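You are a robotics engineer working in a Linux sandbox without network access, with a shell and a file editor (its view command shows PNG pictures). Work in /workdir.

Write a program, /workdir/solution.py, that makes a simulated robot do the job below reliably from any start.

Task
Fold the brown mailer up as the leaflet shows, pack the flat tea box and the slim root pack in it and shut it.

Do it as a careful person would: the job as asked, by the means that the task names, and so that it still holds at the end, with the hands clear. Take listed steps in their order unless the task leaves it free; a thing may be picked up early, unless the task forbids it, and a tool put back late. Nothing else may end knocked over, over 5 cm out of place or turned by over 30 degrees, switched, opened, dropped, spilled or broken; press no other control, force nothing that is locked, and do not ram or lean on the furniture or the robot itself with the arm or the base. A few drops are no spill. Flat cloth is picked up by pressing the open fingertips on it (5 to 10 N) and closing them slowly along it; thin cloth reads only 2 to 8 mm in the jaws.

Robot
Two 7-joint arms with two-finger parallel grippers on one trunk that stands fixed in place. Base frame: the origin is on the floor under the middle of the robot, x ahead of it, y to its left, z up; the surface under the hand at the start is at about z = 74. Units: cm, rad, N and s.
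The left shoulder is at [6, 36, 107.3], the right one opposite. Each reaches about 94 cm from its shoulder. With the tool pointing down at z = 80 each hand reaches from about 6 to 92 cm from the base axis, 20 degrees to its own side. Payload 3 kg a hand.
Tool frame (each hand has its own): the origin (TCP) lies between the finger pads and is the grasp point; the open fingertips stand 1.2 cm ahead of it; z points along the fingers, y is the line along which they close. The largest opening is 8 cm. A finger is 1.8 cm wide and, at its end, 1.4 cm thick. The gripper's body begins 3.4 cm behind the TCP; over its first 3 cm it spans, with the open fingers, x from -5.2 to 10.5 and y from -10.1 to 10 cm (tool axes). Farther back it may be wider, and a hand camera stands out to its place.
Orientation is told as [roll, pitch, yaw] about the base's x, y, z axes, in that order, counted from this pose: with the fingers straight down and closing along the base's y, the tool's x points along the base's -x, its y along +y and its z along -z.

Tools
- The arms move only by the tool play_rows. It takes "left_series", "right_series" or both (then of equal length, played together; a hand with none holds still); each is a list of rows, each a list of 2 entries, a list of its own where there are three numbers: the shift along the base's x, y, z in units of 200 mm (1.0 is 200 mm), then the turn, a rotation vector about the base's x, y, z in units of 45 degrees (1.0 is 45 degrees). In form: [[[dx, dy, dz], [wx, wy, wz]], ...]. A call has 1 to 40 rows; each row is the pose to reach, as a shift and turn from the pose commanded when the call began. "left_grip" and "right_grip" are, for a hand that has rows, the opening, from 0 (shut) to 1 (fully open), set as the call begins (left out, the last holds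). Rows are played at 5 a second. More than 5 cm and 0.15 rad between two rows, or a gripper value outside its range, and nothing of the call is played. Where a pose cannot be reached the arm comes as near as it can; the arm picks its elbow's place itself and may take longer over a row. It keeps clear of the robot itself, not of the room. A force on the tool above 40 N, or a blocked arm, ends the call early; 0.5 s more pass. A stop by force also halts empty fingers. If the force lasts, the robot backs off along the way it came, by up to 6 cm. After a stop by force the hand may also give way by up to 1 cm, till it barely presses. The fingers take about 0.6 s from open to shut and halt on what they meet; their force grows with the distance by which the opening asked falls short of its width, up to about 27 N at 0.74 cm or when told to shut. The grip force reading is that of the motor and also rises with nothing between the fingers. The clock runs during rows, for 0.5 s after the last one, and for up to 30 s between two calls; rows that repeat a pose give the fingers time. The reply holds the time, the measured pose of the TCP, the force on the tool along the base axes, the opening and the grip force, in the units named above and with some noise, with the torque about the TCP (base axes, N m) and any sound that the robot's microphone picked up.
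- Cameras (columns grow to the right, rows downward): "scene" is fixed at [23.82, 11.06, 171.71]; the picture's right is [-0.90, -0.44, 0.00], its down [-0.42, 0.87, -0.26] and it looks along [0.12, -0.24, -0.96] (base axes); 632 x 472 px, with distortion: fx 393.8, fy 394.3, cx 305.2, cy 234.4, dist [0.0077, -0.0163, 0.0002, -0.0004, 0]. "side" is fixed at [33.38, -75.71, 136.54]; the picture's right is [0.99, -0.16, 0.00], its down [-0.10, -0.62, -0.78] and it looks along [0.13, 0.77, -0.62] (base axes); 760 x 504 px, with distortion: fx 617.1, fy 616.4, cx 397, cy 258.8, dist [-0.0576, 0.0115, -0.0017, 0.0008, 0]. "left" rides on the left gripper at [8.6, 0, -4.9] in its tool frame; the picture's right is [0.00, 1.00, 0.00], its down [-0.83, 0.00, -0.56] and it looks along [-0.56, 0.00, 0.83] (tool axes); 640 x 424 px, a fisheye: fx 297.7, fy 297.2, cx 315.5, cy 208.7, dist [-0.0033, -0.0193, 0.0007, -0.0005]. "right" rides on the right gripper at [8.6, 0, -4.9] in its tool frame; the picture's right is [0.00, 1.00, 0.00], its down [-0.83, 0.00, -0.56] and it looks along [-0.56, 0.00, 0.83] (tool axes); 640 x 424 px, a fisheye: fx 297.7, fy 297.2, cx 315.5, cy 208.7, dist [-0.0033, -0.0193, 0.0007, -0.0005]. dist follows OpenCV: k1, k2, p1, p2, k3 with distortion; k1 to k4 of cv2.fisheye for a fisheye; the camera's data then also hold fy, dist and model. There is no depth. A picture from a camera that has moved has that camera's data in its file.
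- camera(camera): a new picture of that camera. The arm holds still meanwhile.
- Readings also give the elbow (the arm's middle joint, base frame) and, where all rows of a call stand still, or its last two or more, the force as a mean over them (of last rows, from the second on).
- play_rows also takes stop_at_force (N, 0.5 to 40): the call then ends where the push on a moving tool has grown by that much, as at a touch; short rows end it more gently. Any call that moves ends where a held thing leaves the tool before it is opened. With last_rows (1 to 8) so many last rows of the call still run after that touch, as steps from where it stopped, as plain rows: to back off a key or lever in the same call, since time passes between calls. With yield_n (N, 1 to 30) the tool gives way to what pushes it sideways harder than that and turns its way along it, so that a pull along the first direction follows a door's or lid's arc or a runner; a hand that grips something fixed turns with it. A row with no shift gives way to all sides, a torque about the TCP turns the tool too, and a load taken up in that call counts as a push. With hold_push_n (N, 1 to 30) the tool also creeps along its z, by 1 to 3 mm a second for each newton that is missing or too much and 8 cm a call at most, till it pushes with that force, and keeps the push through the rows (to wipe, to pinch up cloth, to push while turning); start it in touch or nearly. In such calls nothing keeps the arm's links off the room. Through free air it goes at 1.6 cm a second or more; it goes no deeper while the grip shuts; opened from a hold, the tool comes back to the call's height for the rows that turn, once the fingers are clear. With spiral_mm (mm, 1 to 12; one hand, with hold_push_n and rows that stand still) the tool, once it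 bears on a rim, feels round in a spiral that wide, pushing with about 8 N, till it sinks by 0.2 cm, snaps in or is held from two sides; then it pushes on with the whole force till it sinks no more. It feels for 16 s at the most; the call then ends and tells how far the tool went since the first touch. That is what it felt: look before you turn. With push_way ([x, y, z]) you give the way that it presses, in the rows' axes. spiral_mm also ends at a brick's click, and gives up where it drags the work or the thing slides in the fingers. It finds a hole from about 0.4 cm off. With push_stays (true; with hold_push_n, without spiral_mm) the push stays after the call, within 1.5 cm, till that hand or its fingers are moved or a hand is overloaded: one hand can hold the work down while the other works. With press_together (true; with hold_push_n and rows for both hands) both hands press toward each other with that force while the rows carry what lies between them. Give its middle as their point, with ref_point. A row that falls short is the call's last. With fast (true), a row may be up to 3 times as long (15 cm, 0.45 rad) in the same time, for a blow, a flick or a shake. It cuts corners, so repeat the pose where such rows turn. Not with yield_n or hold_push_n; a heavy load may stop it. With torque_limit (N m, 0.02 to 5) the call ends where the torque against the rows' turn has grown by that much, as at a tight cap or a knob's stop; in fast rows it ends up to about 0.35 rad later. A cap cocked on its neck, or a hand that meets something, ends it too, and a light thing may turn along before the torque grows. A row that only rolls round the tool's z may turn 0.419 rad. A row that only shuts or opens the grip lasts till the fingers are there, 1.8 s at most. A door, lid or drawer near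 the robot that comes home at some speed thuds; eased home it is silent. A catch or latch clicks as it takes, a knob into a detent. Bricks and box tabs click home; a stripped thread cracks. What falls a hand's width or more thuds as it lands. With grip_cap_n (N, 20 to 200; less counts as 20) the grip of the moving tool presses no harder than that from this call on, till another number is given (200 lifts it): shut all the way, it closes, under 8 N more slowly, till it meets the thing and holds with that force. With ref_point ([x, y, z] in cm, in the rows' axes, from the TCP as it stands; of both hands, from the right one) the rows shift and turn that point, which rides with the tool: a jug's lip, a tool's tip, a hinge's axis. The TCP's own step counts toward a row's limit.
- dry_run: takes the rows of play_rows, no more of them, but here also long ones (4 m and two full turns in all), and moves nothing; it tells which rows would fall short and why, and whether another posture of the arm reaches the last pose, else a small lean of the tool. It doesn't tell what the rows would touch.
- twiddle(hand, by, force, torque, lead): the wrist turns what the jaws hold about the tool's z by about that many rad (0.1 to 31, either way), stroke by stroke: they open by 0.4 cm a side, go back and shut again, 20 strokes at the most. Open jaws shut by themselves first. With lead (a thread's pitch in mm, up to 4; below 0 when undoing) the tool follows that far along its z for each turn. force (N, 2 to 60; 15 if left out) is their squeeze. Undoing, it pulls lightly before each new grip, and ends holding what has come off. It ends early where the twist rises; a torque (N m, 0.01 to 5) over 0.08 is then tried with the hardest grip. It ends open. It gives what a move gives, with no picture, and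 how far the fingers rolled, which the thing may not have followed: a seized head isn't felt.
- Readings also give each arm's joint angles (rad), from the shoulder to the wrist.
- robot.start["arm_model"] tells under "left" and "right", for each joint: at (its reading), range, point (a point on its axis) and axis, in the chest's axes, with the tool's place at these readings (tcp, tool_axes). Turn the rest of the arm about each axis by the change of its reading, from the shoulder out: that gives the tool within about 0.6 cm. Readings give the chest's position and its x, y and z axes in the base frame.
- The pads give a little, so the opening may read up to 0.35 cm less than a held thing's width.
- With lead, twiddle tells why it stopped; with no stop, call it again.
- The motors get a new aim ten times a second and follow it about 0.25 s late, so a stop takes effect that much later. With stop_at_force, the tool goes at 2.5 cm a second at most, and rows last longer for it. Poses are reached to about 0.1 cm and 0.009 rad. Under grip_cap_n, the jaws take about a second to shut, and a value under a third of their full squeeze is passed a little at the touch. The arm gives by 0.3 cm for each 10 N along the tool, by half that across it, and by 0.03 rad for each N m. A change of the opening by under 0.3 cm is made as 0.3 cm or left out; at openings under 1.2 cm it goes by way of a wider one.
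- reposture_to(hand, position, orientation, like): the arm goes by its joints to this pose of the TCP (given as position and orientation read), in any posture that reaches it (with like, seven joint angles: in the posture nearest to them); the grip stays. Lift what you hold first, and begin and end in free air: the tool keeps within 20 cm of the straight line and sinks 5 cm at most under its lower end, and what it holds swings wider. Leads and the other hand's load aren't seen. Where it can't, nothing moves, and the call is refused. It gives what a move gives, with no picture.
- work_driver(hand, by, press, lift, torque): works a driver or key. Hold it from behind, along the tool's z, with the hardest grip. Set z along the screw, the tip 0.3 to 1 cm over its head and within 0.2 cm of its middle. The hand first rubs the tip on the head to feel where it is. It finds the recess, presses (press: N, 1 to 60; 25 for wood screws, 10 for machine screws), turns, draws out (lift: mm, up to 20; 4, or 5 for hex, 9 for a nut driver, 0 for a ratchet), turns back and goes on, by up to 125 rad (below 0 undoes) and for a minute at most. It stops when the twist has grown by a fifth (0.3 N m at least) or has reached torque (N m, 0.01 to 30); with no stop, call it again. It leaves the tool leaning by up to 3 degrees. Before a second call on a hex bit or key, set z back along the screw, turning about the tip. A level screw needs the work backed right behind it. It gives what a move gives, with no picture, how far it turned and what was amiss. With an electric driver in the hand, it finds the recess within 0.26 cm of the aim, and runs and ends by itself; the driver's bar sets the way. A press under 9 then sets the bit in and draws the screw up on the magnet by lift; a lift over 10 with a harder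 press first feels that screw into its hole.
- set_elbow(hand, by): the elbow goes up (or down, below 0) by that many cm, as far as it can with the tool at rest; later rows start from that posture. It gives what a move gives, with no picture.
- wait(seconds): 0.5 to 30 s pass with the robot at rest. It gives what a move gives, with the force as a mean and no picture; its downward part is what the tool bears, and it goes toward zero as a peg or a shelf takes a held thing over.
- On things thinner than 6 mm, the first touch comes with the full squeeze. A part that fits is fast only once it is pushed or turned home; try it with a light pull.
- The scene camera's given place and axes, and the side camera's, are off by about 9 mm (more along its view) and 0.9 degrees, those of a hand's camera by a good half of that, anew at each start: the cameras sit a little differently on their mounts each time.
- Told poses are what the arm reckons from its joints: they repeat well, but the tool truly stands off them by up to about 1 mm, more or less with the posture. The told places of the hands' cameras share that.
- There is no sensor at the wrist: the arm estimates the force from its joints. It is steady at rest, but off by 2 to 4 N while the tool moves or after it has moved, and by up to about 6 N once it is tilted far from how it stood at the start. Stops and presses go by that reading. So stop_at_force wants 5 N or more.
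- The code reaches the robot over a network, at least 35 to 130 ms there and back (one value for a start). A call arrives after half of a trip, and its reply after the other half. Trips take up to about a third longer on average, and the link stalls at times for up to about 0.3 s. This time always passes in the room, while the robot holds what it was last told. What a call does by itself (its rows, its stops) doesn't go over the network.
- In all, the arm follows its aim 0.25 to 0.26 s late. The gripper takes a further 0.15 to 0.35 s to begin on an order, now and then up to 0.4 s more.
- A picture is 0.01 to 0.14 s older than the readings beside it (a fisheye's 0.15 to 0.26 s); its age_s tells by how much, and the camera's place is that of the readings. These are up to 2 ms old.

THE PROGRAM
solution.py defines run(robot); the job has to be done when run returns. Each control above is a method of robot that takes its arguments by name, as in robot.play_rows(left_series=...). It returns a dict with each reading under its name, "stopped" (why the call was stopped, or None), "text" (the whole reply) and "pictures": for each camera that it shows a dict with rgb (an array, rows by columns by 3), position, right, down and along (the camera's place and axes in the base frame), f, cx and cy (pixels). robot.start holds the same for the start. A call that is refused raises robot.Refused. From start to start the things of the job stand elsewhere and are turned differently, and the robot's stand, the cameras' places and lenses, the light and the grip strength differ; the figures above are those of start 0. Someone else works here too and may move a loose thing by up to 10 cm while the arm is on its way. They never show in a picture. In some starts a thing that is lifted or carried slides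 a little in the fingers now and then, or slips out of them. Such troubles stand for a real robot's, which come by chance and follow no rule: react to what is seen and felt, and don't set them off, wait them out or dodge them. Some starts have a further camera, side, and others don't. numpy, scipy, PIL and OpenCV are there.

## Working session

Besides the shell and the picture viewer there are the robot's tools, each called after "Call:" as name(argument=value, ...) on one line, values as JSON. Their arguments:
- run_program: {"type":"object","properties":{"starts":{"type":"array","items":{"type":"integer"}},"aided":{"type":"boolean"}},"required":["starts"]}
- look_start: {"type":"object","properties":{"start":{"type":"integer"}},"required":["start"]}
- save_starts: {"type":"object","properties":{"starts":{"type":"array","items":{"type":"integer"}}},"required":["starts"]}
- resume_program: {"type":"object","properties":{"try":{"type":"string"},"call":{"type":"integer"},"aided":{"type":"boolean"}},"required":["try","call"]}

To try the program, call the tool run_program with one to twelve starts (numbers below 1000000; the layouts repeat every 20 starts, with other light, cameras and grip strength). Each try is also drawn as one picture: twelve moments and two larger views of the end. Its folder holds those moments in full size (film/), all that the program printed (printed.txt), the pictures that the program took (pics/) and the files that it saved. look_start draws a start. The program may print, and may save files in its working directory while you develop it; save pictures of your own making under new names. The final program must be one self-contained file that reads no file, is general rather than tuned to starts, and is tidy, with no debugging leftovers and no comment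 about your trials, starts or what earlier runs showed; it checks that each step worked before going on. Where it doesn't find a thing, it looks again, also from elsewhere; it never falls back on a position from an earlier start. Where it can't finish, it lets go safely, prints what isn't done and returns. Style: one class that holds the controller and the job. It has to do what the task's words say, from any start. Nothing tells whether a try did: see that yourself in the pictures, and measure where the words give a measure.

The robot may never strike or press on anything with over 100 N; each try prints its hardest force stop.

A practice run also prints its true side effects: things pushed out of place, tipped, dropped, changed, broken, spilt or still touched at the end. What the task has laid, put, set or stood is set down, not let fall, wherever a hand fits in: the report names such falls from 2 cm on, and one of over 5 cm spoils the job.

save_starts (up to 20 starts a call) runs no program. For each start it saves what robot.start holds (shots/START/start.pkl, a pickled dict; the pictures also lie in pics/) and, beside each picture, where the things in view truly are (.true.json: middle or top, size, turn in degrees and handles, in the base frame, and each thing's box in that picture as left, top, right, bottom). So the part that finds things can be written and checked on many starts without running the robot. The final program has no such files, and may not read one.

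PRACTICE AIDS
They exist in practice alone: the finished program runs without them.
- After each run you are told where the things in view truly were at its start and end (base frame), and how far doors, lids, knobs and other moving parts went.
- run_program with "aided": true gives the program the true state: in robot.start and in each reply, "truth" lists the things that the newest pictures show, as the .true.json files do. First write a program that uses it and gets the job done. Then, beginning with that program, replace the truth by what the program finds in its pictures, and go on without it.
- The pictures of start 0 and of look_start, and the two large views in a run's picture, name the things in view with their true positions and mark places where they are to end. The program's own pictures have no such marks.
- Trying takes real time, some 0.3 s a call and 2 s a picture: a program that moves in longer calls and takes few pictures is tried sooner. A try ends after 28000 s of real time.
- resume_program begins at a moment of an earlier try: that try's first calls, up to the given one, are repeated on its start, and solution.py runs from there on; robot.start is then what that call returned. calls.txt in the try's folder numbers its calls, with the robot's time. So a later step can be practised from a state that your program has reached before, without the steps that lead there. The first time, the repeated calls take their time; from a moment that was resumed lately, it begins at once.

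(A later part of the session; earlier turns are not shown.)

View /workdir/v/m.png

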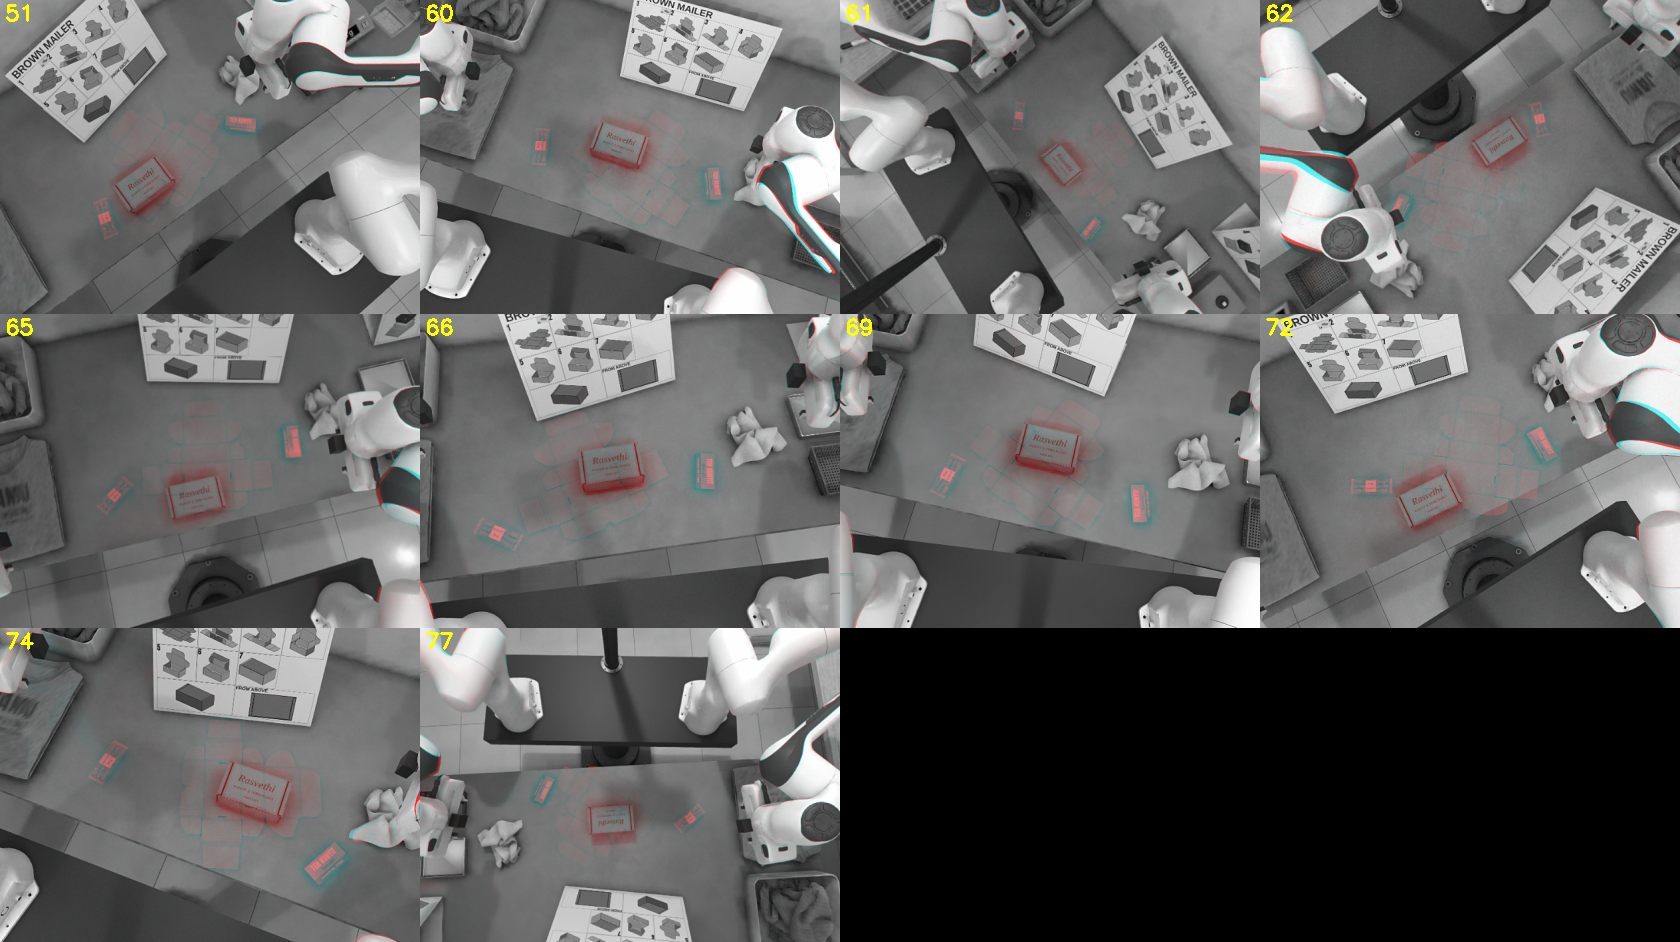

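View /workdir/runs/091_start72/film.png

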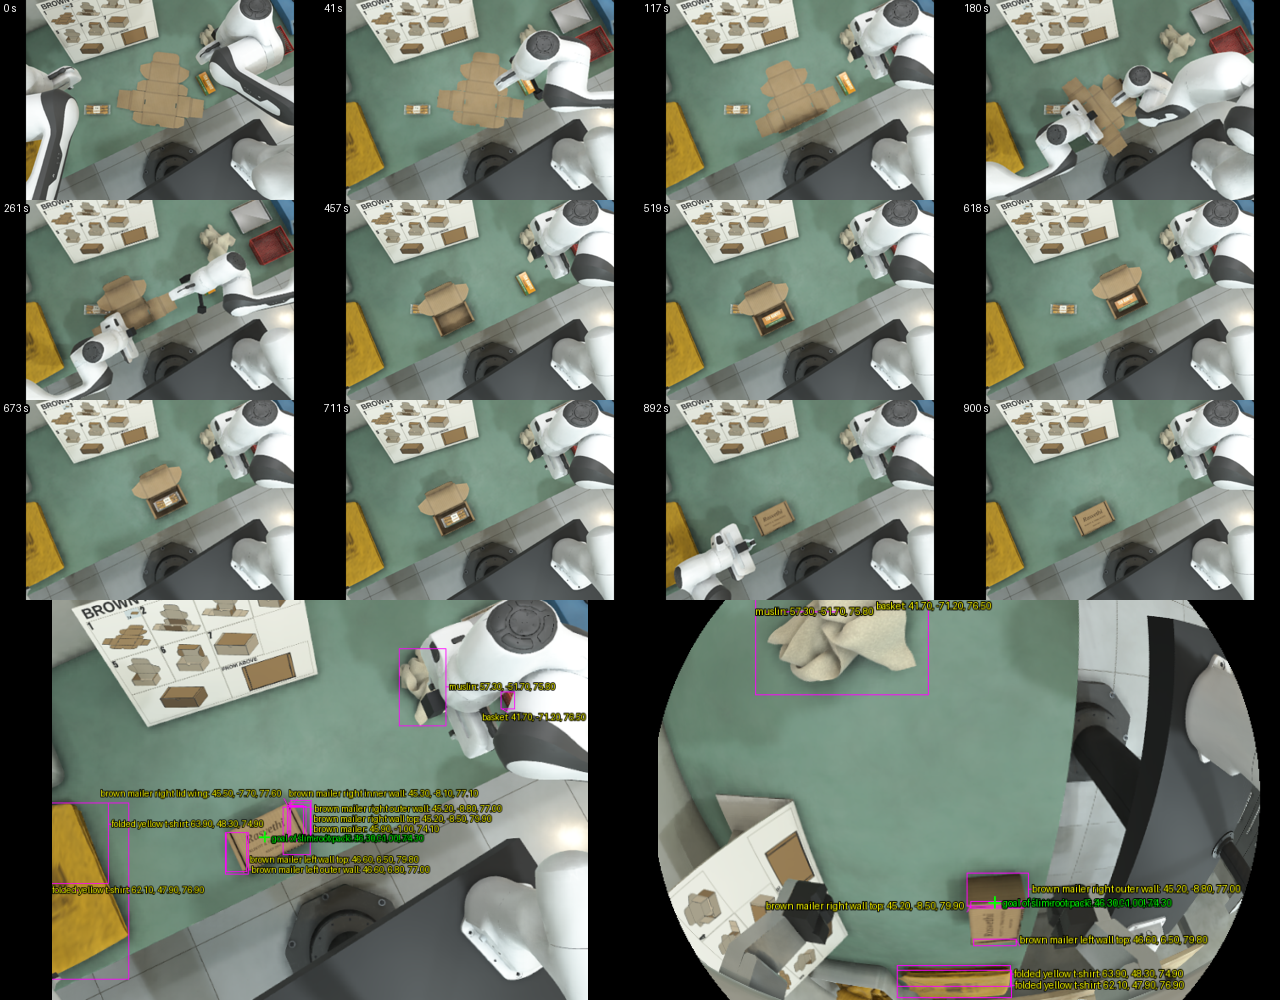

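```bash
cd /workdir && sed -n 1,60p dev/off.py; ls runs/091_start51/pics | tail -24; ls runs/091_start51/film; tail -5 runs/091_start51/calls.txt
```

```text
import sys,time,glob,os; sys.path.insert(0,'/workdir/dev')
from geo import pickle,truth,Image,loadpic
exec(''.join(open(f).read() for f in sorted(glob.glob('/workdir/src/*.py'))))
np.set_printoptions(precision=2,suppress=True,linewidth=200)
class Stub:
    Refused=KeyError
    def __init__(s,n): s.start=pickle.load(open(f'/workdir/shots/{n%20}/start.pkl','rb'))
def load(run,tag=None):
    r=glob.glob(f'/workdir/runs/{run}')[0]; p=MailerPacker(Stub(int(r.split('start')[1])))
    if tag: p.__dict__.update(pickle.load(open(f'{r}/keep_{tag}.pkl','rb')))
    p.pic=lambda n:(lambda f:p.digest(f[:-4].split('_')[-1],loadpic(f)))(glob.glob(f'{r}/pics/{n:03d}_*.png')[0])
    p.nums=sorted({int(os.path.basename(f).split('_')[0]) for f in glob.glob(f'{r}/pics/*.png')})[1:]
    return p
def show(ims,n=2):
    ims=[np.uint8(np.clip(i,0,255)) for i in ims]; ims=[np.dstack([i]*3) if i.ndim==2 else i for i in ims]
    h=max(i.shape[0] for i in ims); w=max(i.shape[1] for i in ims)
    M=np.zeros((h*((len(ims)+n-1)//n),w*min(n,len(ims)),3),np.uint8)
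    for k,i in enumerate(ims): M[k//n*h:k//n*h+i.shape[0],k%n*w:k%n*w+i.shape[1]]=i
    Image.fromarray(M).save('/workdir/v/m.png')
def overlay(p,v):
    im=np.array(v['rgb']).copy()
    for r in p.rims(): cv2.polylines(im,[np.rint(p.project(v,r[:,:,0].mean(1))*8).astype(np.int32,order='C')],True,(0,0,255),1,cv2.LINE_AA,3)
    return im
def bycall(run,keep):
    p=load(run); r='/workdir/runs/'+run; p.__dict__.update(pickle.load(open(f'/workdir/runs/{keep[0]}/keep_{keep[1]}.pkl','rb')))
    cams=[int(c[0]) for c in map(str.split,open(r+'/calls.txt')) if c[3]=='camera']; P=dict(zip(cams[::-1],sorted({int(os.path.basename(f).split('_')[0]) for f in glob.glob(f'{r}/pics/*.png')}-{0})[::-1]))
    p.at_call=lambda n:p.pic(P[max(k for k in P if k<=n)]); p.cams=cams; p.log={o['n']:o for o in pickle.load(open(r+'/log.pkl','rb'))}; return p
MailerPacker.note=lambda s,*a:None
def unaided(run):
    p=load(run); r='/workdir/runs/'+run
    cams=[int(c[0]) for c in map(str.split,open(r+'/calls.txt')) if c[3]=='camera']; P=dict(zip(cams[::-1],p.nums[::-1]))
    p.c=lambda n:p.pic(P[n]); p.cams=cams; N=p.nums
    v=p.pic(N[0]); p.search(v); p.fit([v],PLACE); views=[p.pic(n) for n in N[1:10]]
    p.fit(views, PLACE | {(camera, i): 0.8 for camera in CAMERAS for i in range(6)}, (20, 14, 9, 5, 3, 3))
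    p.bench=p.find_edge(np.max([p.ground(view, "table") for view in views[3:]], 0) > 0.5); p.map_room(views); p.v0=views
    p.F=lambda ks=('x','y','yaw','front','back','lid','tuck'):[round(float(p.state[k]),1) for k in ks]
    return p
BOXED={f"{s} {k}": 90 for s in SIDES for k in ("front ear", "back ear", "outer", "top", "inner")}|dict(front=88,back=88,lid=-72,tuck=70)
339_right.json
339_right.png
359_scene.json
359_scene.png
360_left.json
360_left.png
361_right.json
361_right.png
375_scene.json
375_scene.png
376_left.json
376_left.png
377_right.json
377_right.png
384_left.json
384_left.png
390_left.json
390_left.png
405_scene.json
405_scene.png
406_left.json
406_left.png
407_right.json
407_right.png
00_0s.png
01_42s.png
02_78s.png
03_136s.png
04_221s.png
05_332s.png
06_440s.png
07_496s.png
08_556s.png
09_611s.png
10_710s.png
11_764s.png
360 762.4 s reposture_to
361 763.8 s play_rows
362 763.8 s camera
363 763.9 s camera
364 763.9 s camera
```

Call:
run_program(starts=[83,64,67,68,70,73,75,76,78,79])

```text
start 83: the program ran to its end; ended at 804 s after 364 calls; force stops 0; side effects: none; picture: runs/092_start83/film.png
truly, at the start (base frame, cm): brown mailer middle [49.5, 6.9, 74.1], turned -18.0 degrees; flat tea box middle [47.6, -12.0, 74.8], turned -146.0 degrees; brown mailer inside top [49.7, 7.3, 74.3], turned -18.0 degrees; slim root pack middle [39.8, 36.9, 74.8], turned 113.0 degrees; brown mailer tuck flap middle [56.4, 27.6, 74.1], turned to -0.0 degrees (shut 90.0, open 0.0); brown mailer left lid wing middle [45.9, 23.7, 74.1], turned to 0.0 degrees (shut 90.0, open 0.0); brown mailer lid middle [54.2, 21.0, 74.1], turned to -0.0 degrees (shut 90.0, open 0.0); brown mailer left back ear middle [42.9, 16.8, 74.1], turned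 to 0.0 degrees (shut 90.0, open 0.0); brown mailer back wall middle [51.9, 14.0, 74.1], turned to -0.0 degrees (shut 90.0, open 0.0); brown mailer front wall middle [47.2, -0.2, 74.1], turned to 0.0 degrees (shut 90.0, open 0.0); brown mailer left front ear middle [38.2, 2.9, 74.1], turned to -0.0 degrees (shut 90.0, open 0.0); brown mailer right lid wing middle [62.5, 18.2, 74.1], turned to 0.0 degrees (shut 90.0, open 0.0); brown mailer right front ear middle [56.2, -3.1, 74.1], turned to -0.0 degrees (shut 90.0, open 0.0); brown mailer left outer wall middle [39.4, 10.3, 74.1], turned to -0.0 degrees (shut 90.0, open 0.0); brown mailer left wall top middle [36.4, 11.3, 74.1], turned to -0.0 degrees (shut 90.0, open 0.0); brown mailer left inner wall middle [33.4, 12.2, 74.1], turned to -0.0 degrees (shut 90.0, open 0.0)
truly, at the end (base frame, cm): brown mailer middle [45.6, 1.3, 74.1], turned -85.0 degrees; flat tea box middle [45.6, 1.2, 75.1], turned -85.0 degrees; brown mailer inside top [46.0, 1.3, 74.3], turned -85.0 degrees; slim root pack middle [46.0, 0.7, 76.8], turned 95.0 degrees; basket middle [50.1, -49.8, 76.5], turned -85.0 degrees; muslin middle [61.8, -27.7, 75.8], its own corners [[71.1, -28.2, 74.5], [66.5, -22.0, 74.1], [53.3, -22.0, 74.1], [59.5, -37.7, 74.1]], 23% lying open; steel platter middle [67.5, -48.3, 75.2], turned -85.0 degrees; brown mailer left wall top middle [44.9, 8.8, 79.9], turned to 90.2 degrees (shut 90.0, open 0.0); brown mailer left outer wall middle [44.9, 9.1, 77.0], turned to 89.5 degrees (shut 90.0, open 0.0); folded yellow t-shirt middle [48.1, 71.1, 76.9], turned -84.0 degrees; brown mailer left back ear middle [47.5, 9.0, 76.8], turned to 89.4 degrees (shut 90.0, open 0.0); brown mailer left inner wall middle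 [45.0, 8.4, 77.1], turned to 89.1 degrees (shut 90.0, open 0.0); brown mailer right wall top middle [46.3, -6.2, 79.9], turned to 90.4 degrees (shut 90.0, open 0.0); brown mailer left lid wing middle [45.2, 7.8, 77.6], turned to 92.7 degrees (shut 90.0, open 0.0); brown mailer left front ear middle [42.3, 8.5, 76.9], turned to 89.4 degrees (shut 90.0, open 0.0); folded yellow t-shirt middle [49.8, 71.7, 74.9], turned -86.0 degrees
truly, parts that move: brown mailer tuck flap turns from 90 (shut) to 0 (open) degrees: -0 at the start, -0 to 126.8 on the way, 88 at the end; brown mailer left lid wing turns from 90 (shut) to 0 (open) degrees: 0 at the start, 0 to 161.4 on the way, 92.7 at the end; brown mailer lid turns from 90 (shut) to 0 (open) degrees: -0 at the start, -124 to 91.5 on the way, 91.5 at the end; brown mailer left back ear turns from 90 (shut) to 0 (open) degrees: 0 at the start, -9.2 to 141.6 on the way, 89.4 at the end; brown mailer back wall turns from 90 (shut) to 0 (open) degrees: -0 at the start, -6.8 to 139.2 on the way, 91.3 at the end; brown mailer front wall turns from 90 (shut) to 0 (open) degrees: 0 at the start, 0 to 137.2 on the way, 89.1 at the end; brown mailer left front ear turns from 90 (shut) to 0 (open) degrees: -0 at the start, -5.1 to 154.5 on the way, 89.4 at the end; brown mailer right lid wing turns from 90 (shut) to 0 (open) degrees: 0 at the start, -1.5 to 161.6 on the way, 89.7 at the end
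The mailer is folded, packed and shut.

start 64: the program ran to its end; ended at 834 s after 377 calls; force stops 1, the hardest at 40 N; side effects: none; picture: runs/092_start64/film.png
truly, at the start (base frame, cm): brown mailer middle [44.4, -8.7, 74.2], turned -76.0 degrees; flat tea box middle [39.5, -33.9, 74.8], turned -168.0 degrees; brown mailer inside top [44.7, -8.6, 74.3], turned -76.0 degrees; slim root pack middle [44.6, 17.1, 74.8], turned 179.0 degrees; brown mailer left back ear middle [49.2, 2.3, 74.2], turned to 0.0 degrees (shut 90.0, open 0.0); brown mailer left lid wing middle [56.7, 3.3, 74.2], turned to -0.0 degrees (shut 90.0, open 0.0); brown mailer left inner wall middle [40.3, 7.8, 74.2], turned to 0.0 degrees (shut 90.0, open 0.0); brown mailer left wall top middle [41.0, 4.8, 74.2], turned to 0.0 degrees (shut 90.0, open 0.0); brown mailer left outer wall middle [41.8, 1.7, 74.2], turned to -0.0 degrees (shut 90.0, open 0.0); brown mailer right inner wall middle [48.4, -25.2, 74.2], turned to 0.0 degrees (shut 90.0, open 0.0); brown mailer right wall top middle [47.7, -22.2, 74.2], turned to 0.0 degrees (shut 90.0, open 0.0); brown mailer right outer wall middle [46.9, -19.1, 74.2], turned to -0.0 degrees (shut 90.0, open 0.0); brown mailer right front ear middle [39.5, -19.7, 74.2], turned to -0.0 degrees (shut 90.0, open 0.0); brown mailer back wall middle [51.7, -6.9, 74.2], turned to -0.0 degrees (shut 90.0, open 0.0); brown mailer lid middle [58.8, -5.2, 74.2], turned to -0.0 degrees (shut 90.0, open 0.0); brown mailer right back ear middle [53.8, -16.2, 74.2], turned to -0.0 degrees (shut 90.0, open 0.0)
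truly, at the end (base frame, cm): brown mailer middle [44.8, -8.7, 74.1], turned -101.0 degrees; flat tea box middle [44.9, -8.7, 75.1], turned -100.0 degrees; brown mailer inside top [45.2, -8.7, 74.3], turned -101.0 degrees; slim root pack middle [45.1, -9.3, 76.8], turned 81.0 degrees; folded yellow t-shirt middle [53.3, 46.6, 76.9], turned -96.0 degrees; folded yellow t-shirt middle [55.0, 46.9, 74.9], turned -98.0 degrees; muslin middle [46.4, -53.0, 75.8], its own corners [[55.4, -55.4, 74.5], [52.2, -48.2, 74.1], [39.3, -45.5, 74.1], [42.1, -62.2, 74.1]], 23% lying open; brown mailer right wall top middle [43.4, -16.0, 79.9], turned to 90.2 degrees (shut 90.0, open 0.0); brown mailer right back ear middle [46.0, -16.5, 76.8], turned to 89.4 degrees (shut 90.0, open 0.0); brown mailer right outer wall middle [43.4, -16.4, 77.0], turned to 89.5 degrees (shut 90.0, open 0.0); brown mailer right lid wing middle [43.7, -15.3, 77.6], turned to 89.0 degrees (shut 90.0, open 0.0); brown mailer right inner wall middle [43.5, -15.7, 77.1], turned to 89.1 degrees (shut 90.0, open 0.0); brown mailer right front ear middle [40.8, -15.5, 76.9], turned to 89.4 degrees (shut 90.0, open 0.0); brown mailer lid middle [44.8, -8.7, 79.6], turned to 91.5 degrees (shut 90.0, open 0.0); brown mailer back wall middle [49.3, -9.5, 77.0], turned to 91.3 degrees (shut 90.0, open 0.0); leaflet middle [75.1, -18.4, 87.3], turned -110.0 degrees
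truly, parts that move: brown mailer left back ear turns from 90 (shut) to 0 (open) degrees: 0 at the start, -8.2 to 156.2 on the way, 89.4 at the end; brown mailer left lid wing turns from 90 (shut) to 0 (open) degrees: -0 at the start, -1.5 to 160.7 on the way, 91.6 at the end; brown mailer left inner wall turns from 90 (shut) to 0 (open) degrees: 0 at the start, 0 to 107.8 on the way, 87.9 at the end; brown mailer left wall top turns from 90 (shut) to 0 (open) degrees: 0 at the start, -3.2 to 99.1 on the way, 91.4 at the end; brown mailer left outer wall turns from 90 (shut) to 0 (open) degrees: -0 at the start, -0.3 to 90.5 on the way, 89.5 at the end; brown mailer right inner wall turns from 90 (shut) to 0 (open) degrees: 0 at the start, 0 to 108.9 on the way, 89.1 at the end; brown mailer right wall top turns from 90 (shut) to 0 (open) degrees: 0 at the start, -2 to 98 on the way, 90.2 at the end; brown mailer right outer wall turns from 90 (shut) to 0 (open) degrees: -0 at the start, -0 to 90.4 on the way, 89.5 at the end
lock the left wall: the card is not between the fingers
The mailer is folded, packed and shut.

start 67: the program ran to its end; ended at 853 s after 393 calls; force stops 0; side effects: none; picture: runs/092_start67/film.png
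truly, at the start (base frame, cm): brown mailer middle [38.2, 4.0, 74.1], turned -115.0 degrees; flat tea box middle [38.8, -24.9, 74.8], turned -175.0 degrees; brown mailer inside top [38.6, 3.9, 74.3], turned -115.0 degrees; slim root pack middle [42.2, 33.3, 74.8], turned -136.0 degrees; brown mailer right lid wing middle [48.0, -10.2, 74.1], turned to 0.0 degrees (shut 90.0, open 0.0); muslin middle [50.9, -36.2, 75.8], its own corners [[60.2, -37.4, 74.5], [56.0, -30.8, 74.1], [42.8, -29.8, 74.1], [47.9, -46.0, 74.1]], 23% lying open; brown mailer left inner wall middle [45.4, 19.4, 74.1], turned to -0.0 degrees (shut 90.0, open 0.0); brown mailer tuck flap middle [58.0, -5.2, 74.1], turned to -0.0 degrees (shut 90.0, open 0.0); brown mailer right back ear middle [40.9, -7.7, 74.1], turned to 0.0 degrees (shut 90.0, open 0.0); brown mailer lid middle [51.7, -2.2, 74.1], turned to -0.0 degrees (shut 90.0, open 0.0); brown mailer left wall top middle [44.1, 16.6, 74.1], turned to -0.0 degrees (shut 90.0, open 0.0); brown mailer left outer wall middle [42.7, 13.7, 74.1], turned to -0.0 degrees (shut 90.0, open 0.0); brown mailer left back ear middle [48.9, 9.5, 74.1], turned to 0.0 degrees (shut 90.0, open 0.0); brown mailer back wall middle [45.0, 0.9, 74.1], turned to -0.0 degrees (shut 90.0, open 0.0); brown mailer left lid wing middle [55.3, 5.7, 74.1], turned to 0.0 degrees (shut 90.0, open 0.0); leaflet middle [74.1, 3.6, 87.3], turned -96.0 degrees
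truly, at the end (base frame, cm): brown mailer middle [43.4, 6.2, 74.1], turned -89.0 degrees; flat tea box middle [43.5, 6.3, 75.1], turned -90.0 degrees; brown mailer inside top [43.8, 6.2, 74.3], turned -89.0 degrees; slim root pack middle [43.7, 6.2, 76.8], turned -89.0 degrees; muslin middle [50.9, -36.2, 75.8], its own corners [[60.2, -37.4, 74.5], [56.0, -30.8, 74.1], [42.8, -29.8, 74.1], [47.9, -46.0, 74.1]], 23% lying open; steel platter middle [55.1, -57.1, 75.2], turned -89.0 degrees; basket middle [37.6, -57.3, 76.5], turned -89.0 degrees; folded yellow t-shirt middle [44.6, 63.4, 76.9], turned -88.0 degrees; brown mailer left wall top middle [43.4, 13.8, 79.8], turned to 90.6 degrees (shut 90.0, open 0.0); folded yellow t-shirt middle [46.3, 63.9, 74.9], turned -91.0 degrees; brown mailer left outer wall middle [43.4, 14.1, 77.0], turned to 89.5 degrees (shut 90.0, open 0.0); brown mailer left back ear middle [46.0, 13.8, 76.8], turned to 89.4 degrees (shut 90.0, open 0.0); brown mailer left inner wall middle [43.4, 13.4, 77.1], turned to 88.7 degrees (shut 90.0, open 0.0); brown mailer left lid wing middle [43.5, 12.8, 77.6], turned to 92.7 degrees (shut 90.0, open 0.0); brown mailer left front ear middle [40.7, 13.7, 76.9], turned to 89.4 degrees (shut 90.0, open 0.0); brown mailer lid middle [43.5, 6.2, 79.6], turned to 91.5 degrees (shut 90.0, open 0.0)
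truly, parts that move: brown mailer right lid wing turns from 90 (shut) to 0 (open) degrees: 0 at the start, -0.2 to 161 on the way, 93.2 at the end; brown mailer left inner wall turns from 90 (shut) to 0 (open) degrees: -0 at the start, -0 to 111.4 on the way, 88.7 at the end; brown mailer tuck flap turns from 90 (shut) to 0 (open) degrees: -0 at the start, -0.3 to 126.9 on the way, 88 at the end; brown mailer right back ear turns from 90 (shut) to 0 (open) degrees: 0 at the start, -10 to 153.8 on the way, 89.4 at the end; brown mailer lid turns from 90 (shut) to 0 (open) degrees: -0 at the start, -126.8 to 91.5 on the way, 91.5 at the end; brown mailer left wall top turns from 90 (shut) to 0 (open) degrees: -0 at the start, -2.9 to 97.6 on the way, 90.6 at the end; brown mailer left outer wall turns from 90 (shut) to 0 (open) degrees: -0 at the start, -0 to 90.6 on the way, 89.5 at the end; brown mailer left back ear turns from 90 (shut) to 0 (open) degrees: 0 at the start, -10 to 143.5 on the way, 89.4 at the end
The mailer is folded, packed and shut.

start 68: the program ran to its end; ended at 772 s after 353 calls; force stops 0; side effects: none; picture: runs/092_start68/film.png
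truly, at the start (base frame, cm): brown mailer middle [47.6, 3.0, 74.1], turned -130.0 degrees; flat tea box middle [47.0, -27.2, 74.8], turned -134.0 degrees; brown mailer inside top [47.9, 2.8, 74.3], turned -130.0 degrees; slim root pack middle [40.4, 24.7, 74.8], turned -156.0 degrees; brown mailer left inner wall middle [58.4, 16.1, 74.1], turned to -0.0 degrees (shut 90.0, open 0.0); brown mailer right lid wing middle [53.4, -13.2, 74.1], turned to 0.0 degrees (shut 90.0, open 0.0); brown mailer tuck flap middle [64.4, -10.9, 74.1], turned to -0.0 degrees (shut 90.0, open 0.0); brown mailer left wall top middle [56.4, 13.7, 74.1], turned to -0.0 degrees (shut 90.0, open 0.0); brown mailer lid middle [59.0, -6.5, 74.1], turned to -0.0 degrees (shut 90.0, open 0.0); brown mailer left outer wall middle [54.4, 11.2, 74.1], turned to -0.0 degrees (shut 90.0, open 0.0); brown mailer right back ear middle [47.2, -9.0, 74.1], turned to 0.0 degrees (shut 90.0, open 0.0); brown mailer left back ear middle [59.3, 5.6, 74.1], turned to 0.0 degrees (shut 90.0, open 0.0); leaflet middle [84.0, 4.9, 87.3], turned -86.0 degrees; brown mailer left front ear middle [48.0, 15.0, 74.1], turned to -0.0 degrees (shut 90.0, open 0.0); brown mailer back wall middle [53.4, -1.8, 74.1], turned to -0.0 degrees (shut 90.0, open 0.0); brown mailer left lid wing middle [64.6, 0.3, 74.1], turned to 0.0 degrees (shut 90.0, open 0.0)
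truly, at the end (base frame, cm): brown mailer middle [45.9, 0.0, 74.2], turned -93.0 degrees; flat tea box middle [46.0, 0.0, 75.2], turned -93.0 degrees; brown mailer inside top [46.3, 0.0, 74.3], turned -93.0 degrees; slim root pack middle [46.3, -0.4, 76.8], turned -92.0 degrees; muslin middle [52.4, -44.1, 75.8], its own corners [[61.6, -45.9, 74.5], [57.9, -39.0, 74.1], [44.8, -37.2, 74.1], [48.8, -53.7, 74.1]], 23% lying open; folded yellow t-shirt middle [52.6, 55.7, 76.9], turned -92.0 degrees; folded yellow t-shirt middle [54.3, 56.1, 74.9], turned -94.0 degrees; basket middle [37.8, -64.3, 76.5], turned -93.0 degrees; steel platter middle [55.2, -65.3, 75.2], turned -93.0 degrees; brown mailer right wall top middle [45.5, -7.5, 79.9], turned to 90.1 degrees (shut 90.0, open 0.0); brown mailer left wall top middle [46.3, 7.5, 79.8], turned to 94.8 degrees (shut 90.0, open 0.0); brown mailer right outer wall middle [45.5, -7.9, 77.0], turned to 89.5 degrees (shut 90.0, open 0.0); brown mailer left outer wall middle [46.3, 7.8, 77.0], turned to 89.5 degrees (shut 90.0, open 0.0); brown mailer right back ear middle [48.1, -7.7, 76.8], turned to 89.4 degrees (shut 90.0, open 0.0); brown mailer left front ear middle [43.6, 7.6, 76.9], turned to 89.4 degrees (shut 90.0, open 0.0); brown mailer right inner wall middle [45.5, -7.1, 77.1], turned to 89.2 degrees (shut 90.0, open 0.0)
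truly, parts that move: brown mailer left inner wall turns from 90 (shut) to 0 (open) degrees: -0 at the start, -0 to 110.3 on the way, 84.4 at the end; brown mailer right lid wing turns from 90 (shut) to 0 (open) degrees: 0 at the start, -1.4 to 161.4 on the way, 92 at the end; brown mailer tuck flap turns from 90 (shut) to 0 (open) degrees: -0 at the start, -0.1 to 127.1 on the way, 88 at the end; brown mailer left wall top turns from 90 (shut) to 0 (open) degrees: -0 at the start, -3 to 98.5 on the way, 94.8 at the end; brown mailer lid turns from 90 (shut) to 0 (open) degrees: -0 at the start, -123.4 to 91.5 on the way, 91.5 at the end; brown mailer left outer wall turns from 90 (shut) to 0 (open) degrees: -0 at the start, -0 to 90.4 on the way, 89.5 at the end; brown mailer right back ear turns from 90 (shut) to 0 (open) degrees: 0 at the start, -9.6 to 153.9 on the way, 89.4 at the end; brown mailer left back ear turns from 90 (shut) to 0 (open) degrees: 0 at the start, -9.6 to 141.3 on the way, 89.4 at the end
The mailer is folded, packed and shut.

start 70: the program ran to its end; ended at 852 s after 395 calls; force stops 0; side effects: none; picture: runs/092_start70/film.png
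truly, at the start (base frame, cm): brown mailer middle [48.9, 7.7, 74.1], turned -25.0 degrees; flat tea box middle [41.9, -16.8, 74.8], turned -17.0 degrees; brown mailer inside top [49.0, 8.1, 74.3], turned -25.0 degrees; slim root pack middle [53.0, 40.1, 74.8], turned 59.0 degrees; brown mailer right front ear middle [54.3, -3.0, 74.1], turned to -0.0 degrees (shut 90.0, open 0.0); brown mailer right inner wall middle [64.2, 0.4, 74.1], turned to -0.0 degrees (shut 90.0, open 0.0); muslin middle [58.0, -30.7, 75.8], its own corners [[67.2, -32.1, 74.5], [63.2, -25.4, 74.1], [50.1, -24.1, 74.1], [54.8, -40.4, 74.1]], 23% lying open; brown mailer right wall top middle [61.4, 1.8, 74.1], turned to -0.0 degrees (shut 90.0, open 0.0); brown mailer right outer wall middle [58.5, 3.1, 74.1], turned to -0.0 degrees (shut 90.0, open 0.0); brown mailer front wall middle [45.7, 1.0, 74.1], turned to 0.0 degrees (shut 90.0, open 0.0); brown mailer left lid wing middle [47.3, 24.9, 74.1], turned to 0.0 degrees (shut 90.0, open 0.0); brown mailer right back ear middle [60.6, 10.3, 74.1], turned to 0.0 degrees (shut 90.0, open 0.0); brown mailer tuck flap middle [58.2, 27.4, 74.1], turned to -0.0 degrees (shut 90.0, open 0.0); brown mailer lid middle [55.2, 21.2, 74.1], turned to -0.0 degrees (shut 90.0, open 0.0); brown mailer left back ear middle [43.4, 18.5, 74.1], turned to 0.0 degrees (shut 90.0, open 0.0); brown mailer back wall middle [52.1, 14.5, 74.1], turned to -0.0 degrees (shut 90.0, open 0.0)
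truly, at the end (base frame, cm): brown mailer middle [46.3, -0.1, 74.2], turned -90.0 degrees; flat tea box middle [46.4, 0.1, 75.2], turned -91.0 degrees; brown mailer inside top [46.7, -0.1, 74.3], turned -90.0 degrees; slim root pack middle [46.6, -0.6, 76.8], turned 90.0 degrees; basket middle [44.2, -51.5, 76.5], turned -91.0 degrees; muslin middle [58.0, -30.7, 75.8], its own corners [[67.2, -32.1, 74.5], [63.2, -25.4, 74.1], [50.1, -24.1, 74.1], [54.8, -40.4, 74.1]], 23% lying open; steel platter middle [61.7, -51.7, 75.2], turned -91.0 degrees; folded yellow t-shirt middle [54.0, 69.0, 76.9], turned -89.0 degrees; brown mailer right wall top middle [46.3, -7.6, 79.9], turned to 89.6 degrees (shut 90.0, open 0.0); brown mailer left wall top middle [46.3, 7.5, 79.8], turned to 94.8 degrees (shut 90.0, open 0.0); brown mailer right outer wall middle [46.3, -7.9, 77.0], turned to 89.5 degrees (shut 90.0, open 0.0); folded yellow t-shirt middle [55.7, 69.5, 74.9], turned -92.0 degrees; brown mailer left outer wall middle [46.3, 7.8, 77.0], turned to 89.5 degrees (shut 90.0, open 0.0); brown mailer right back ear middle [48.9, -7.6, 76.8], turned to 89.4 degrees (shut 90.0, open 0.0); brown mailer right front ear middle [43.6, -7.6, 76.9], turned to 89.4 degrees (shut 90.0, open 0.0); brown mailer right inner wall middle [46.3, -7.2, 77.1], turned to 89.7 degrees (shut 90.0, open 0.0)
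truly, parts that move: brown mailer right front ear turns from 90 (shut) to 0 (open) degrees: -0 at the start, -7.9 to 157.4 on the way, 89.4 at the end; brown mailer right inner wall turns from 90 (shut) to 0 (open) degrees: -0 at the start, -0 to 108.8 on the way, 89.7 at the end; brown mailer right wall top turns from 90 (shut) to 0 (open) degrees: -0 at the start, -3.2 to 99.3 on the way, 89.6 at the end; brown mailer right outer wall turns from 90 (shut) to 0 (open) degrees: -0 at the start, -0 to 90.5 on the way, 89.5 at the end; brown mailer front wall turns from 90 (shut) to 0 (open) degrees: 0 at the start, 0 to 138.6 on the way, 89.2 at the end; brown mailer left lid wing turns from 90 (shut) to 0 (open) degrees: 0 at the start, 0 to 161.5 on the way, 92.5 at the end; brown mailer right back ear turns from 90 (shut) to 0 (open) degrees: 0 at the start, -8.3 to 150.5 on the way, 89.4 at the end; brown mailer tuck flap turns from 90 (shut) to 0 (open) degrees: -0 at the start, -0 to 126.9 on the way, 88 at the end
pack the tea box: it has slipped out of the fingers
The mailer is folded, packed and shut.

start 73: the program ran to its end; ended at 763 s after 356 calls; force stops 1, the hardest at 40 N; side effects: none; picture: runs/092_start73/film.png
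truly, at the start (base frame, cm): brown mailer middle [44.6, 13.6, 74.1], turned -68.0 degrees; flat tea box middle [36.0, -13.3, 74.8], turned 58.0 degrees; brown mailer inside top [45.0, 13.8, 74.3], turned -68.0 degrees; slim root pack middle [40.1, 43.9, 74.8], turned 124.0 degrees; brown mailer right inner wall middle [51.0, -2.1, 74.1], turned to -0.0 degrees (shut 90.0, open 0.0); brown mailer right wall top middle [49.9, 0.8, 74.1], turned to -0.0 degrees (shut 90.0, open 0.0); brown mailer right outer wall middle [48.6, 3.7, 74.1], turned to -0.0 degrees (shut 90.0, open 0.0); brown mailer right back ear middle [55.0, 7.6, 74.1], turned to 0.0 degrees (shut 90.0, open 0.0); brown mailer right front ear middle [41.4, 2.1, 74.1], turned to -0.0 degrees (shut 90.0, open 0.0); brown mailer right lid wing middle [61.6, 11.2, 74.1], turned to 0.0 degrees (shut 90.0, open 0.0); brown mailer back wall middle [51.5, 16.5, 74.1], turned to -0.0 degrees (shut 90.0, open 0.0); brown mailer left lid wing middle [55.0, 27.3, 74.1], turned to 0.0 degrees (shut 90.0, open 0.0); brown mailer front wall middle [37.7, 10.8, 74.1], turned to 0.0 degrees (shut 90.0, open 0.0); brown mailer left back ear middle [47.8, 25.2, 74.1], turned to 0.0 degrees (shut 90.0, open 0.0); brown mailer lid middle [58.3, 19.3, 74.1], turned to -0.0 degrees (shut 90.0, open 0.0); muslin middle [55.2, -26.2, 75.8], its own corners [[64.5, -27.1, 74.5], [60.1, -20.6, 74.1], [46.9, -20.2, 74.1], [52.6, -36.1, 74.1]], 23% lying open
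truly, at the end (base frame, cm): brown mailer middle [46.3, 3.8, 74.1], turned -86.0 degrees; flat tea box middle [46.4, 3.6, 75.1], turned 93.0 degrees; brown mailer inside top [46.7, 3.9, 74.3], turned -86.0 degrees; slim root pack middle [46.6, 3.8, 76.8], turned 94.0 degrees; basket middle [42.7, -47.9, 76.5], turned -87.0 degrees; steel platter middle [60.2, -47.0, 75.2], turned -87.0 degrees; muslin middle [55.1, -26.1, 75.7], its own corners [[64.4, -26.4, 74.1], [60.0, -20.4, 74.1], [46.5, -19.6, 74.1], [52.8, -36.0, 74.1]], 24% lying open; brown mailer left wall top middle [45.8, 11.3, 79.9], turned to 89.9 degrees (shut 90.0, open 0.0); brown mailer left outer wall middle [45.8, 11.7, 77.0], turned to 89.5 degrees (shut 90.0, open 0.0); brown mailer left back ear middle [48.4, 11.5, 76.8], turned to 89.4 degrees (shut 90.0, open 0.0); brown mailer left inner wall middle [45.8, 11.0, 77.1], turned to 89.4 degrees (shut 90.0, open 0.0); brown mailer left lid wing middle [46.0, 10.4, 77.6], turned to 93.1 degrees (shut 90.0, open 0.0); brown mailer left front ear middle [43.1, 11.1, 76.9], turned to 89.4 degrees (shut 90.0, open 0.0); small balance middle [55.0, -68.8, 77.2], turned -87.0 degrees; folded yellow t-shirt middle [44.9, 73.0, 76.9], turned -86.0 degrees; leaflet middle [78.6, 18.9, 87.3], turned -99.0 degrees
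truly, parts that move: brown mailer right inner wall turns from 90 (shut) to 0 (open) degrees: -0 at the start, -0 to 108.8 on the way, 88.8 at the end; brown mailer right wall top turns from 90 (shut) to 0 (open) degrees: -0 at the start, -2.8 to 99.2 on the way, 90.5 at the end; brown mailer right outer wall turns from 90 (shut) to 0 (open) degrees: -0 at the start, -0 to 90.4 on the way, 89.5 at the end; brown mailer right back ear turns from 90 (shut) to 0 (open) degrees: 0 at the start, -8.1 to 152.8 on the way, 89.4 at the end; brown mailer right front ear turns from 90 (shut) to 0 (open) degrees: -0 at the start, -8.5 to 153.5 on the way, 89.4 at the end; brown mailer right lid wing turns from 90 (shut) to 0 (open) degrees: 0 at the start, -1.5 to 161.1 on the way, 93.1 at the end; brown mailer back wall turns from 90 (shut) to 0 (open) degrees: -0 at the start, -6.6 to 138.6 on the way, 91.3 at the end; brown mailer left lid wing turns from 90 (shut) to 0 (open) degrees: 0 at the start, 0 to 161 on the way, 93.1 at the end
The mailer is folded, packed and shut.

start 75: the program ran to its end; ended at 785 s after 357 calls; force stops 0; side effects: none; picture: runs/092_start75/film.png
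truly, at the start (base frame, cm): brown mailer middle [35.6, 10.9, 74.1], turned -70.0 degrees; flat tea box middle [33.6, -20.8, 74.8], turned -146.0 degrees; brown mailer inside top [36.0, 11.1, 74.3], turned -70.0 degrees; slim root pack middle [35.6, 38.4, 74.8], turned 104.0 degrees; brown mailer right inner wall middle [41.4, -5.0, 74.1], turned to -0.0 degrees (shut 90.0, open 0.0); brown mailer right wall top middle [40.3, -2.1, 74.1], turned to -0.0 degrees (shut 90.0, open 0.0); brown mailer right back ear middle [45.7, 4.5, 74.1], turned to 0.0 degrees (shut 90.0, open 0.0); brown mailer right outer wall middle [39.2, 0.9, 74.1], turned to -0.0 degrees (shut 90.0, open 0.0); brown mailer left lid wing middle [46.6, 24.2, 74.1], turned to 0.0 degrees (shut 90.0, open 0.0); brown mailer right lid wing middle [52.5, 7.8, 74.1], turned to 0.0 degrees (shut 90.0, open 0.0); brown mailer tuck flap middle [56.1, 18.4, 74.1], turned to -0.0 degrees (shut 90.0, open 0.0); brown mailer right front ear middle [31.9, -0.5, 74.1], turned to -0.0 degrees (shut 90.0, open 0.0); brown mailer back wall middle [42.7, 13.5, 74.1], turned to -0.0 degrees (shut 90.0, open 0.0); brown mailer lid middle [49.6, 16.0, 74.1], turned to -0.0 degrees (shut 90.0, open 0.0); brown mailer left back ear middle [39.3, 22.4, 74.1], turned to 0.0 degrees (shut 90.0, open 0.0); leaflet middle [76.7, 15.1, 87.3], turned -95.0 degrees
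truly, at the end (base frame, cm): brown mailer middle [45.3, -0.5, 74.1], turned -88.0 degrees; flat tea box middle [45.1, -0.6, 75.1], turned -85.0 degrees; brown mailer inside top [45.7, -0.5, 74.3], turned -88.0 degrees; slim root pack middle [46.3, -0.7, 76.8], turned 85.0 degrees; muslin middle [52.8, -31.5, 75.7], its own corners [[62.1, -32.4, 74.4], [57.8, -26.0, 74.1], [44.9, -24.3, 74.1], [50.0, -41.4, 74.1]], 23% lying open; basket middle [39.9, -52.9, 76.5], turned -88.0 degrees; steel platter middle [57.4, -52.4, 75.2], turned -88.0 degrees; folded yellow t-shirt middle [44.7, 67.9, 76.9], turned -87.0 degrees; brown mailer right wall top middle [45.6, -8.0, 79.9], turned to 89.8 degrees (shut 90.0, open 0.0); folded yellow t-shirt middle [46.4, 68.4, 74.9], turned -90.0 degrees; brown mailer left wall top middle [45.0, 7.0, 79.8], turned to 91.2 degrees (shut 90.0, open 0.0); brown mailer right outer wall middle [45.6, -8.3, 77.0], turned to 89.5 degrees (shut 90.0, open 0.0); brown mailer right front ear middle [42.9, -8.1, 76.9], turned to 89.4 degrees (shut 90.0, open 0.0); brown mailer right back ear middle [48.2, -7.9, 76.8], turned to 89.4 degrees (shut 90.0, open 0.0); brown mailer right inner wall middle [45.6, -7.6, 77.1], turned to 89.5 degrees (shut 90.0, open 0.0); brown mailer right lid wing middle [45.7, -7.1, 77.6], turned to 91.4 degrees (shut 90.0, open 0.0)
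truly, parts that move: brown mailer right inner wall turns from 90 (shut) to 0 (open) degrees: -0 at the start, -0 to 108 on the way, 89.5 at the end; brown mailer right wall top turns from 90 (shut) to 0 (open) degrees: -0 at the start, -2.6 to 99.2 on the way, 89.8 at the end; brown mailer right back ear turns from 90 (shut) to 0 (open) degrees: 0 at the start, -9.3 to 154.4 on the way, 89.4 at the end; brown mailer right outer wall turns from 90 (shut) to 0 (open) degrees: -0 at the start, -0 to 90.5 on the way, 89.5 at the end; brown mailer left lid wing turns from 90 (shut) to 0 (open) degrees: 0 at the start, 0 to 161.2 on the way, 92.9 at the end; brown mailer right lid wing turns from 90 (shut) to 0 (open) degrees: 0 at the start, -1.3 to 161.6 on the way, 91.4 at the end; brown mailer tuck flap turns from 90 (shut) to 0 (open) degrees: -0 at the start, -0 to 126.9 on the way, 88.1 at the end; brown mailer right front ear turns from 90 (shut) to 0 (open) degrees: -0 at the start, -7.6 to 154 on the way, 89.4 at the end
The mailer is folded, packed and shut.

start 76: the program ran to its end; ended at 764 s after 354 calls; force stops 0; side effects: none; picture: runs/092_start76/film.png
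truly, at the start (base frame, cm): brown mailer middle [37.9, -2.7, 74.1], turned -78.0 degrees; flat tea box middle [39.2, -30.9, 74.8], turned -13.0 degrees; brown mailer inside top [38.3, -2.6, 74.3], turned -78.0 degrees; slim root pack middle [39.0, 27.5, 74.8], turned -101.0 degrees; brown mailer right inner wall middle [41.5, -19.3, 74.1], turned to -0.0 degrees (shut 90.0, open 0.0); brown mailer right wall top middle [40.9, -16.3, 74.1], turned to -0.0 degrees (shut 90.0, open 0.0); brown mailer right outer wall middle [40.2, -13.2, 74.1], turned to -0.0 degrees (shut 90.0, open 0.0); brown mailer right back ear middle [47.1, -10.4, 74.1], turned to 0.0 degrees (shut 90.0, open 0.0); brown mailer right lid wing middle [54.3, -8.1, 74.1], turned to 0.0 degrees (shut 90.0, open 0.0); muslin middle [48.9, -44.4, 75.8], its own corners [[57.9, -46.8, 74.5], [54.6, -39.7, 74.1], [41.7, -37.0, 74.1], [44.6, -53.7, 74.1]], 23% lying open; brown mailer right front ear middle [32.8, -13.6, 74.1], turned to -0.0 degrees (shut 90.0, open 0.0); brown mailer left lid wing middle [50.5, 9.0, 74.1], turned to 0.0 degrees (shut 90.0, open 0.0); brown mailer back wall middle [45.3, -1.1, 74.1], turned to -0.0 degrees (shut 90.0, open 0.0); brown mailer lid middle [52.4, 0.4, 74.1], turned to -0.0 degrees (shut 90.0, open 0.0); brown mailer left back ear middle [43.1, 8.1, 74.1], turned to 0.0 degrees (shut 90.0, open 0.0); leaflet middle [80.1, -15.9, 87.3], turned -88.0 degrees
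truly, at the end (base frame, cm): brown mailer middle [45.5, -1.9, 74.1], turned -97.0 degrees; flat tea box middle [45.6, -2.0, 75.1], turned -96.0 degrees; brown mailer inside top [45.9, -1.9, 74.3], turned -97.0 degrees; slim root pack middle [46.2, -2.0, 76.8], turned -98.0 degrees; muslin middle [48.9, -44.4, 75.8], its own corners [[57.9, -46.8, 74.5], [54.6, -39.7, 74.1], [41.7, -37.0, 74.1], [44.6, -53.7, 74.1]], 23% lying open; folded yellow t-shirt middle [55.4, 55.2, 76.9], turned -96.0 degrees; folded yellow t-shirt middle [57.2, 55.5, 74.9], turned -98.0 degrees; steel platter middle [50.3, -65.7, 75.2], turned -97.0 degrees; brown mailer right wall top middle [44.5, -9.4, 79.9], turned to 90.0 degrees (shut 90.0, open 0.0); basket middle [32.9, -63.6, 76.5], turned -97.0 degrees; brown mailer right outer wall middle [44.5, -9.7, 77.0], turned to 89.5 degrees (shut 90.0, open 0.0); brown mailer right back ear middle [47.1, -9.7, 76.8], turned to 89.4 degrees (shut 90.0, open 0.0); brown mailer right inner wall middle [44.6, -9.0, 77.1], turned to 89.3 degrees (shut 90.0, open 0.0); brown mailer right lid wing middle [44.8, -8.4, 77.6], turned to 93.2 degrees (shut 90.0, open 0.0); brown mailer right front ear middle [41.9, -9.0, 76.9], turned to 89.4 degrees (shut 90.0, open 0.0); brown mailer left wall top middle [46.4, 5.6, 79.8], turned to 92.8 degrees (shut 90.0, open 0.0)
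truly, parts that move: brown mailer right inner wall turns from 90 (shut) to 0 (open) degrees: -0 at the start, -0 to 110.3 on the way, 89.3 at the end; brown mailer right wall top turns from 90 (shut) to 0 (open) degrees: -0 at the start, -1.9 to 98.6 on the way, 90 at the end; brown mailer right outer wall turns from 90 (shut) to 0 (open) degrees: -0 at the start, -0 to 90.5 on the way, 89.5 at the end; brown mailer right back ear turns from 90 (shut) to 0 (open) degrees: 0 at the start, -9.2 to 138.1 on the way, 89.4 at the end; brown mailer right lid wing turns from 90 (shut) to 0 (open) degrees: 0 at the start, 0 to 161.1 on the way, 93.2 at the end; brown mailer right front ear turns from 90 (shut) to 0 (open) degrees: -0 at the start, -6.6 to 153.9 on the way, 89.4 at the end; brown mailer left lid wing turns from 90 (shut) to 0 (open) degrees: 0 at the start, -1.5 to 161.2 on the way, 91.8 at the end; brown mailer back wall turns from 90 (shut) to 0 (open) degrees: -0 at the start, -6.7 to 139.2 on the way, 91.1 at the end
The mailer is folded, packed and shut.

start 78: the program ran to its end; ended at 795 s after 371 calls; force stops 0; side effects: none; picture: runs/092_start78/film.png
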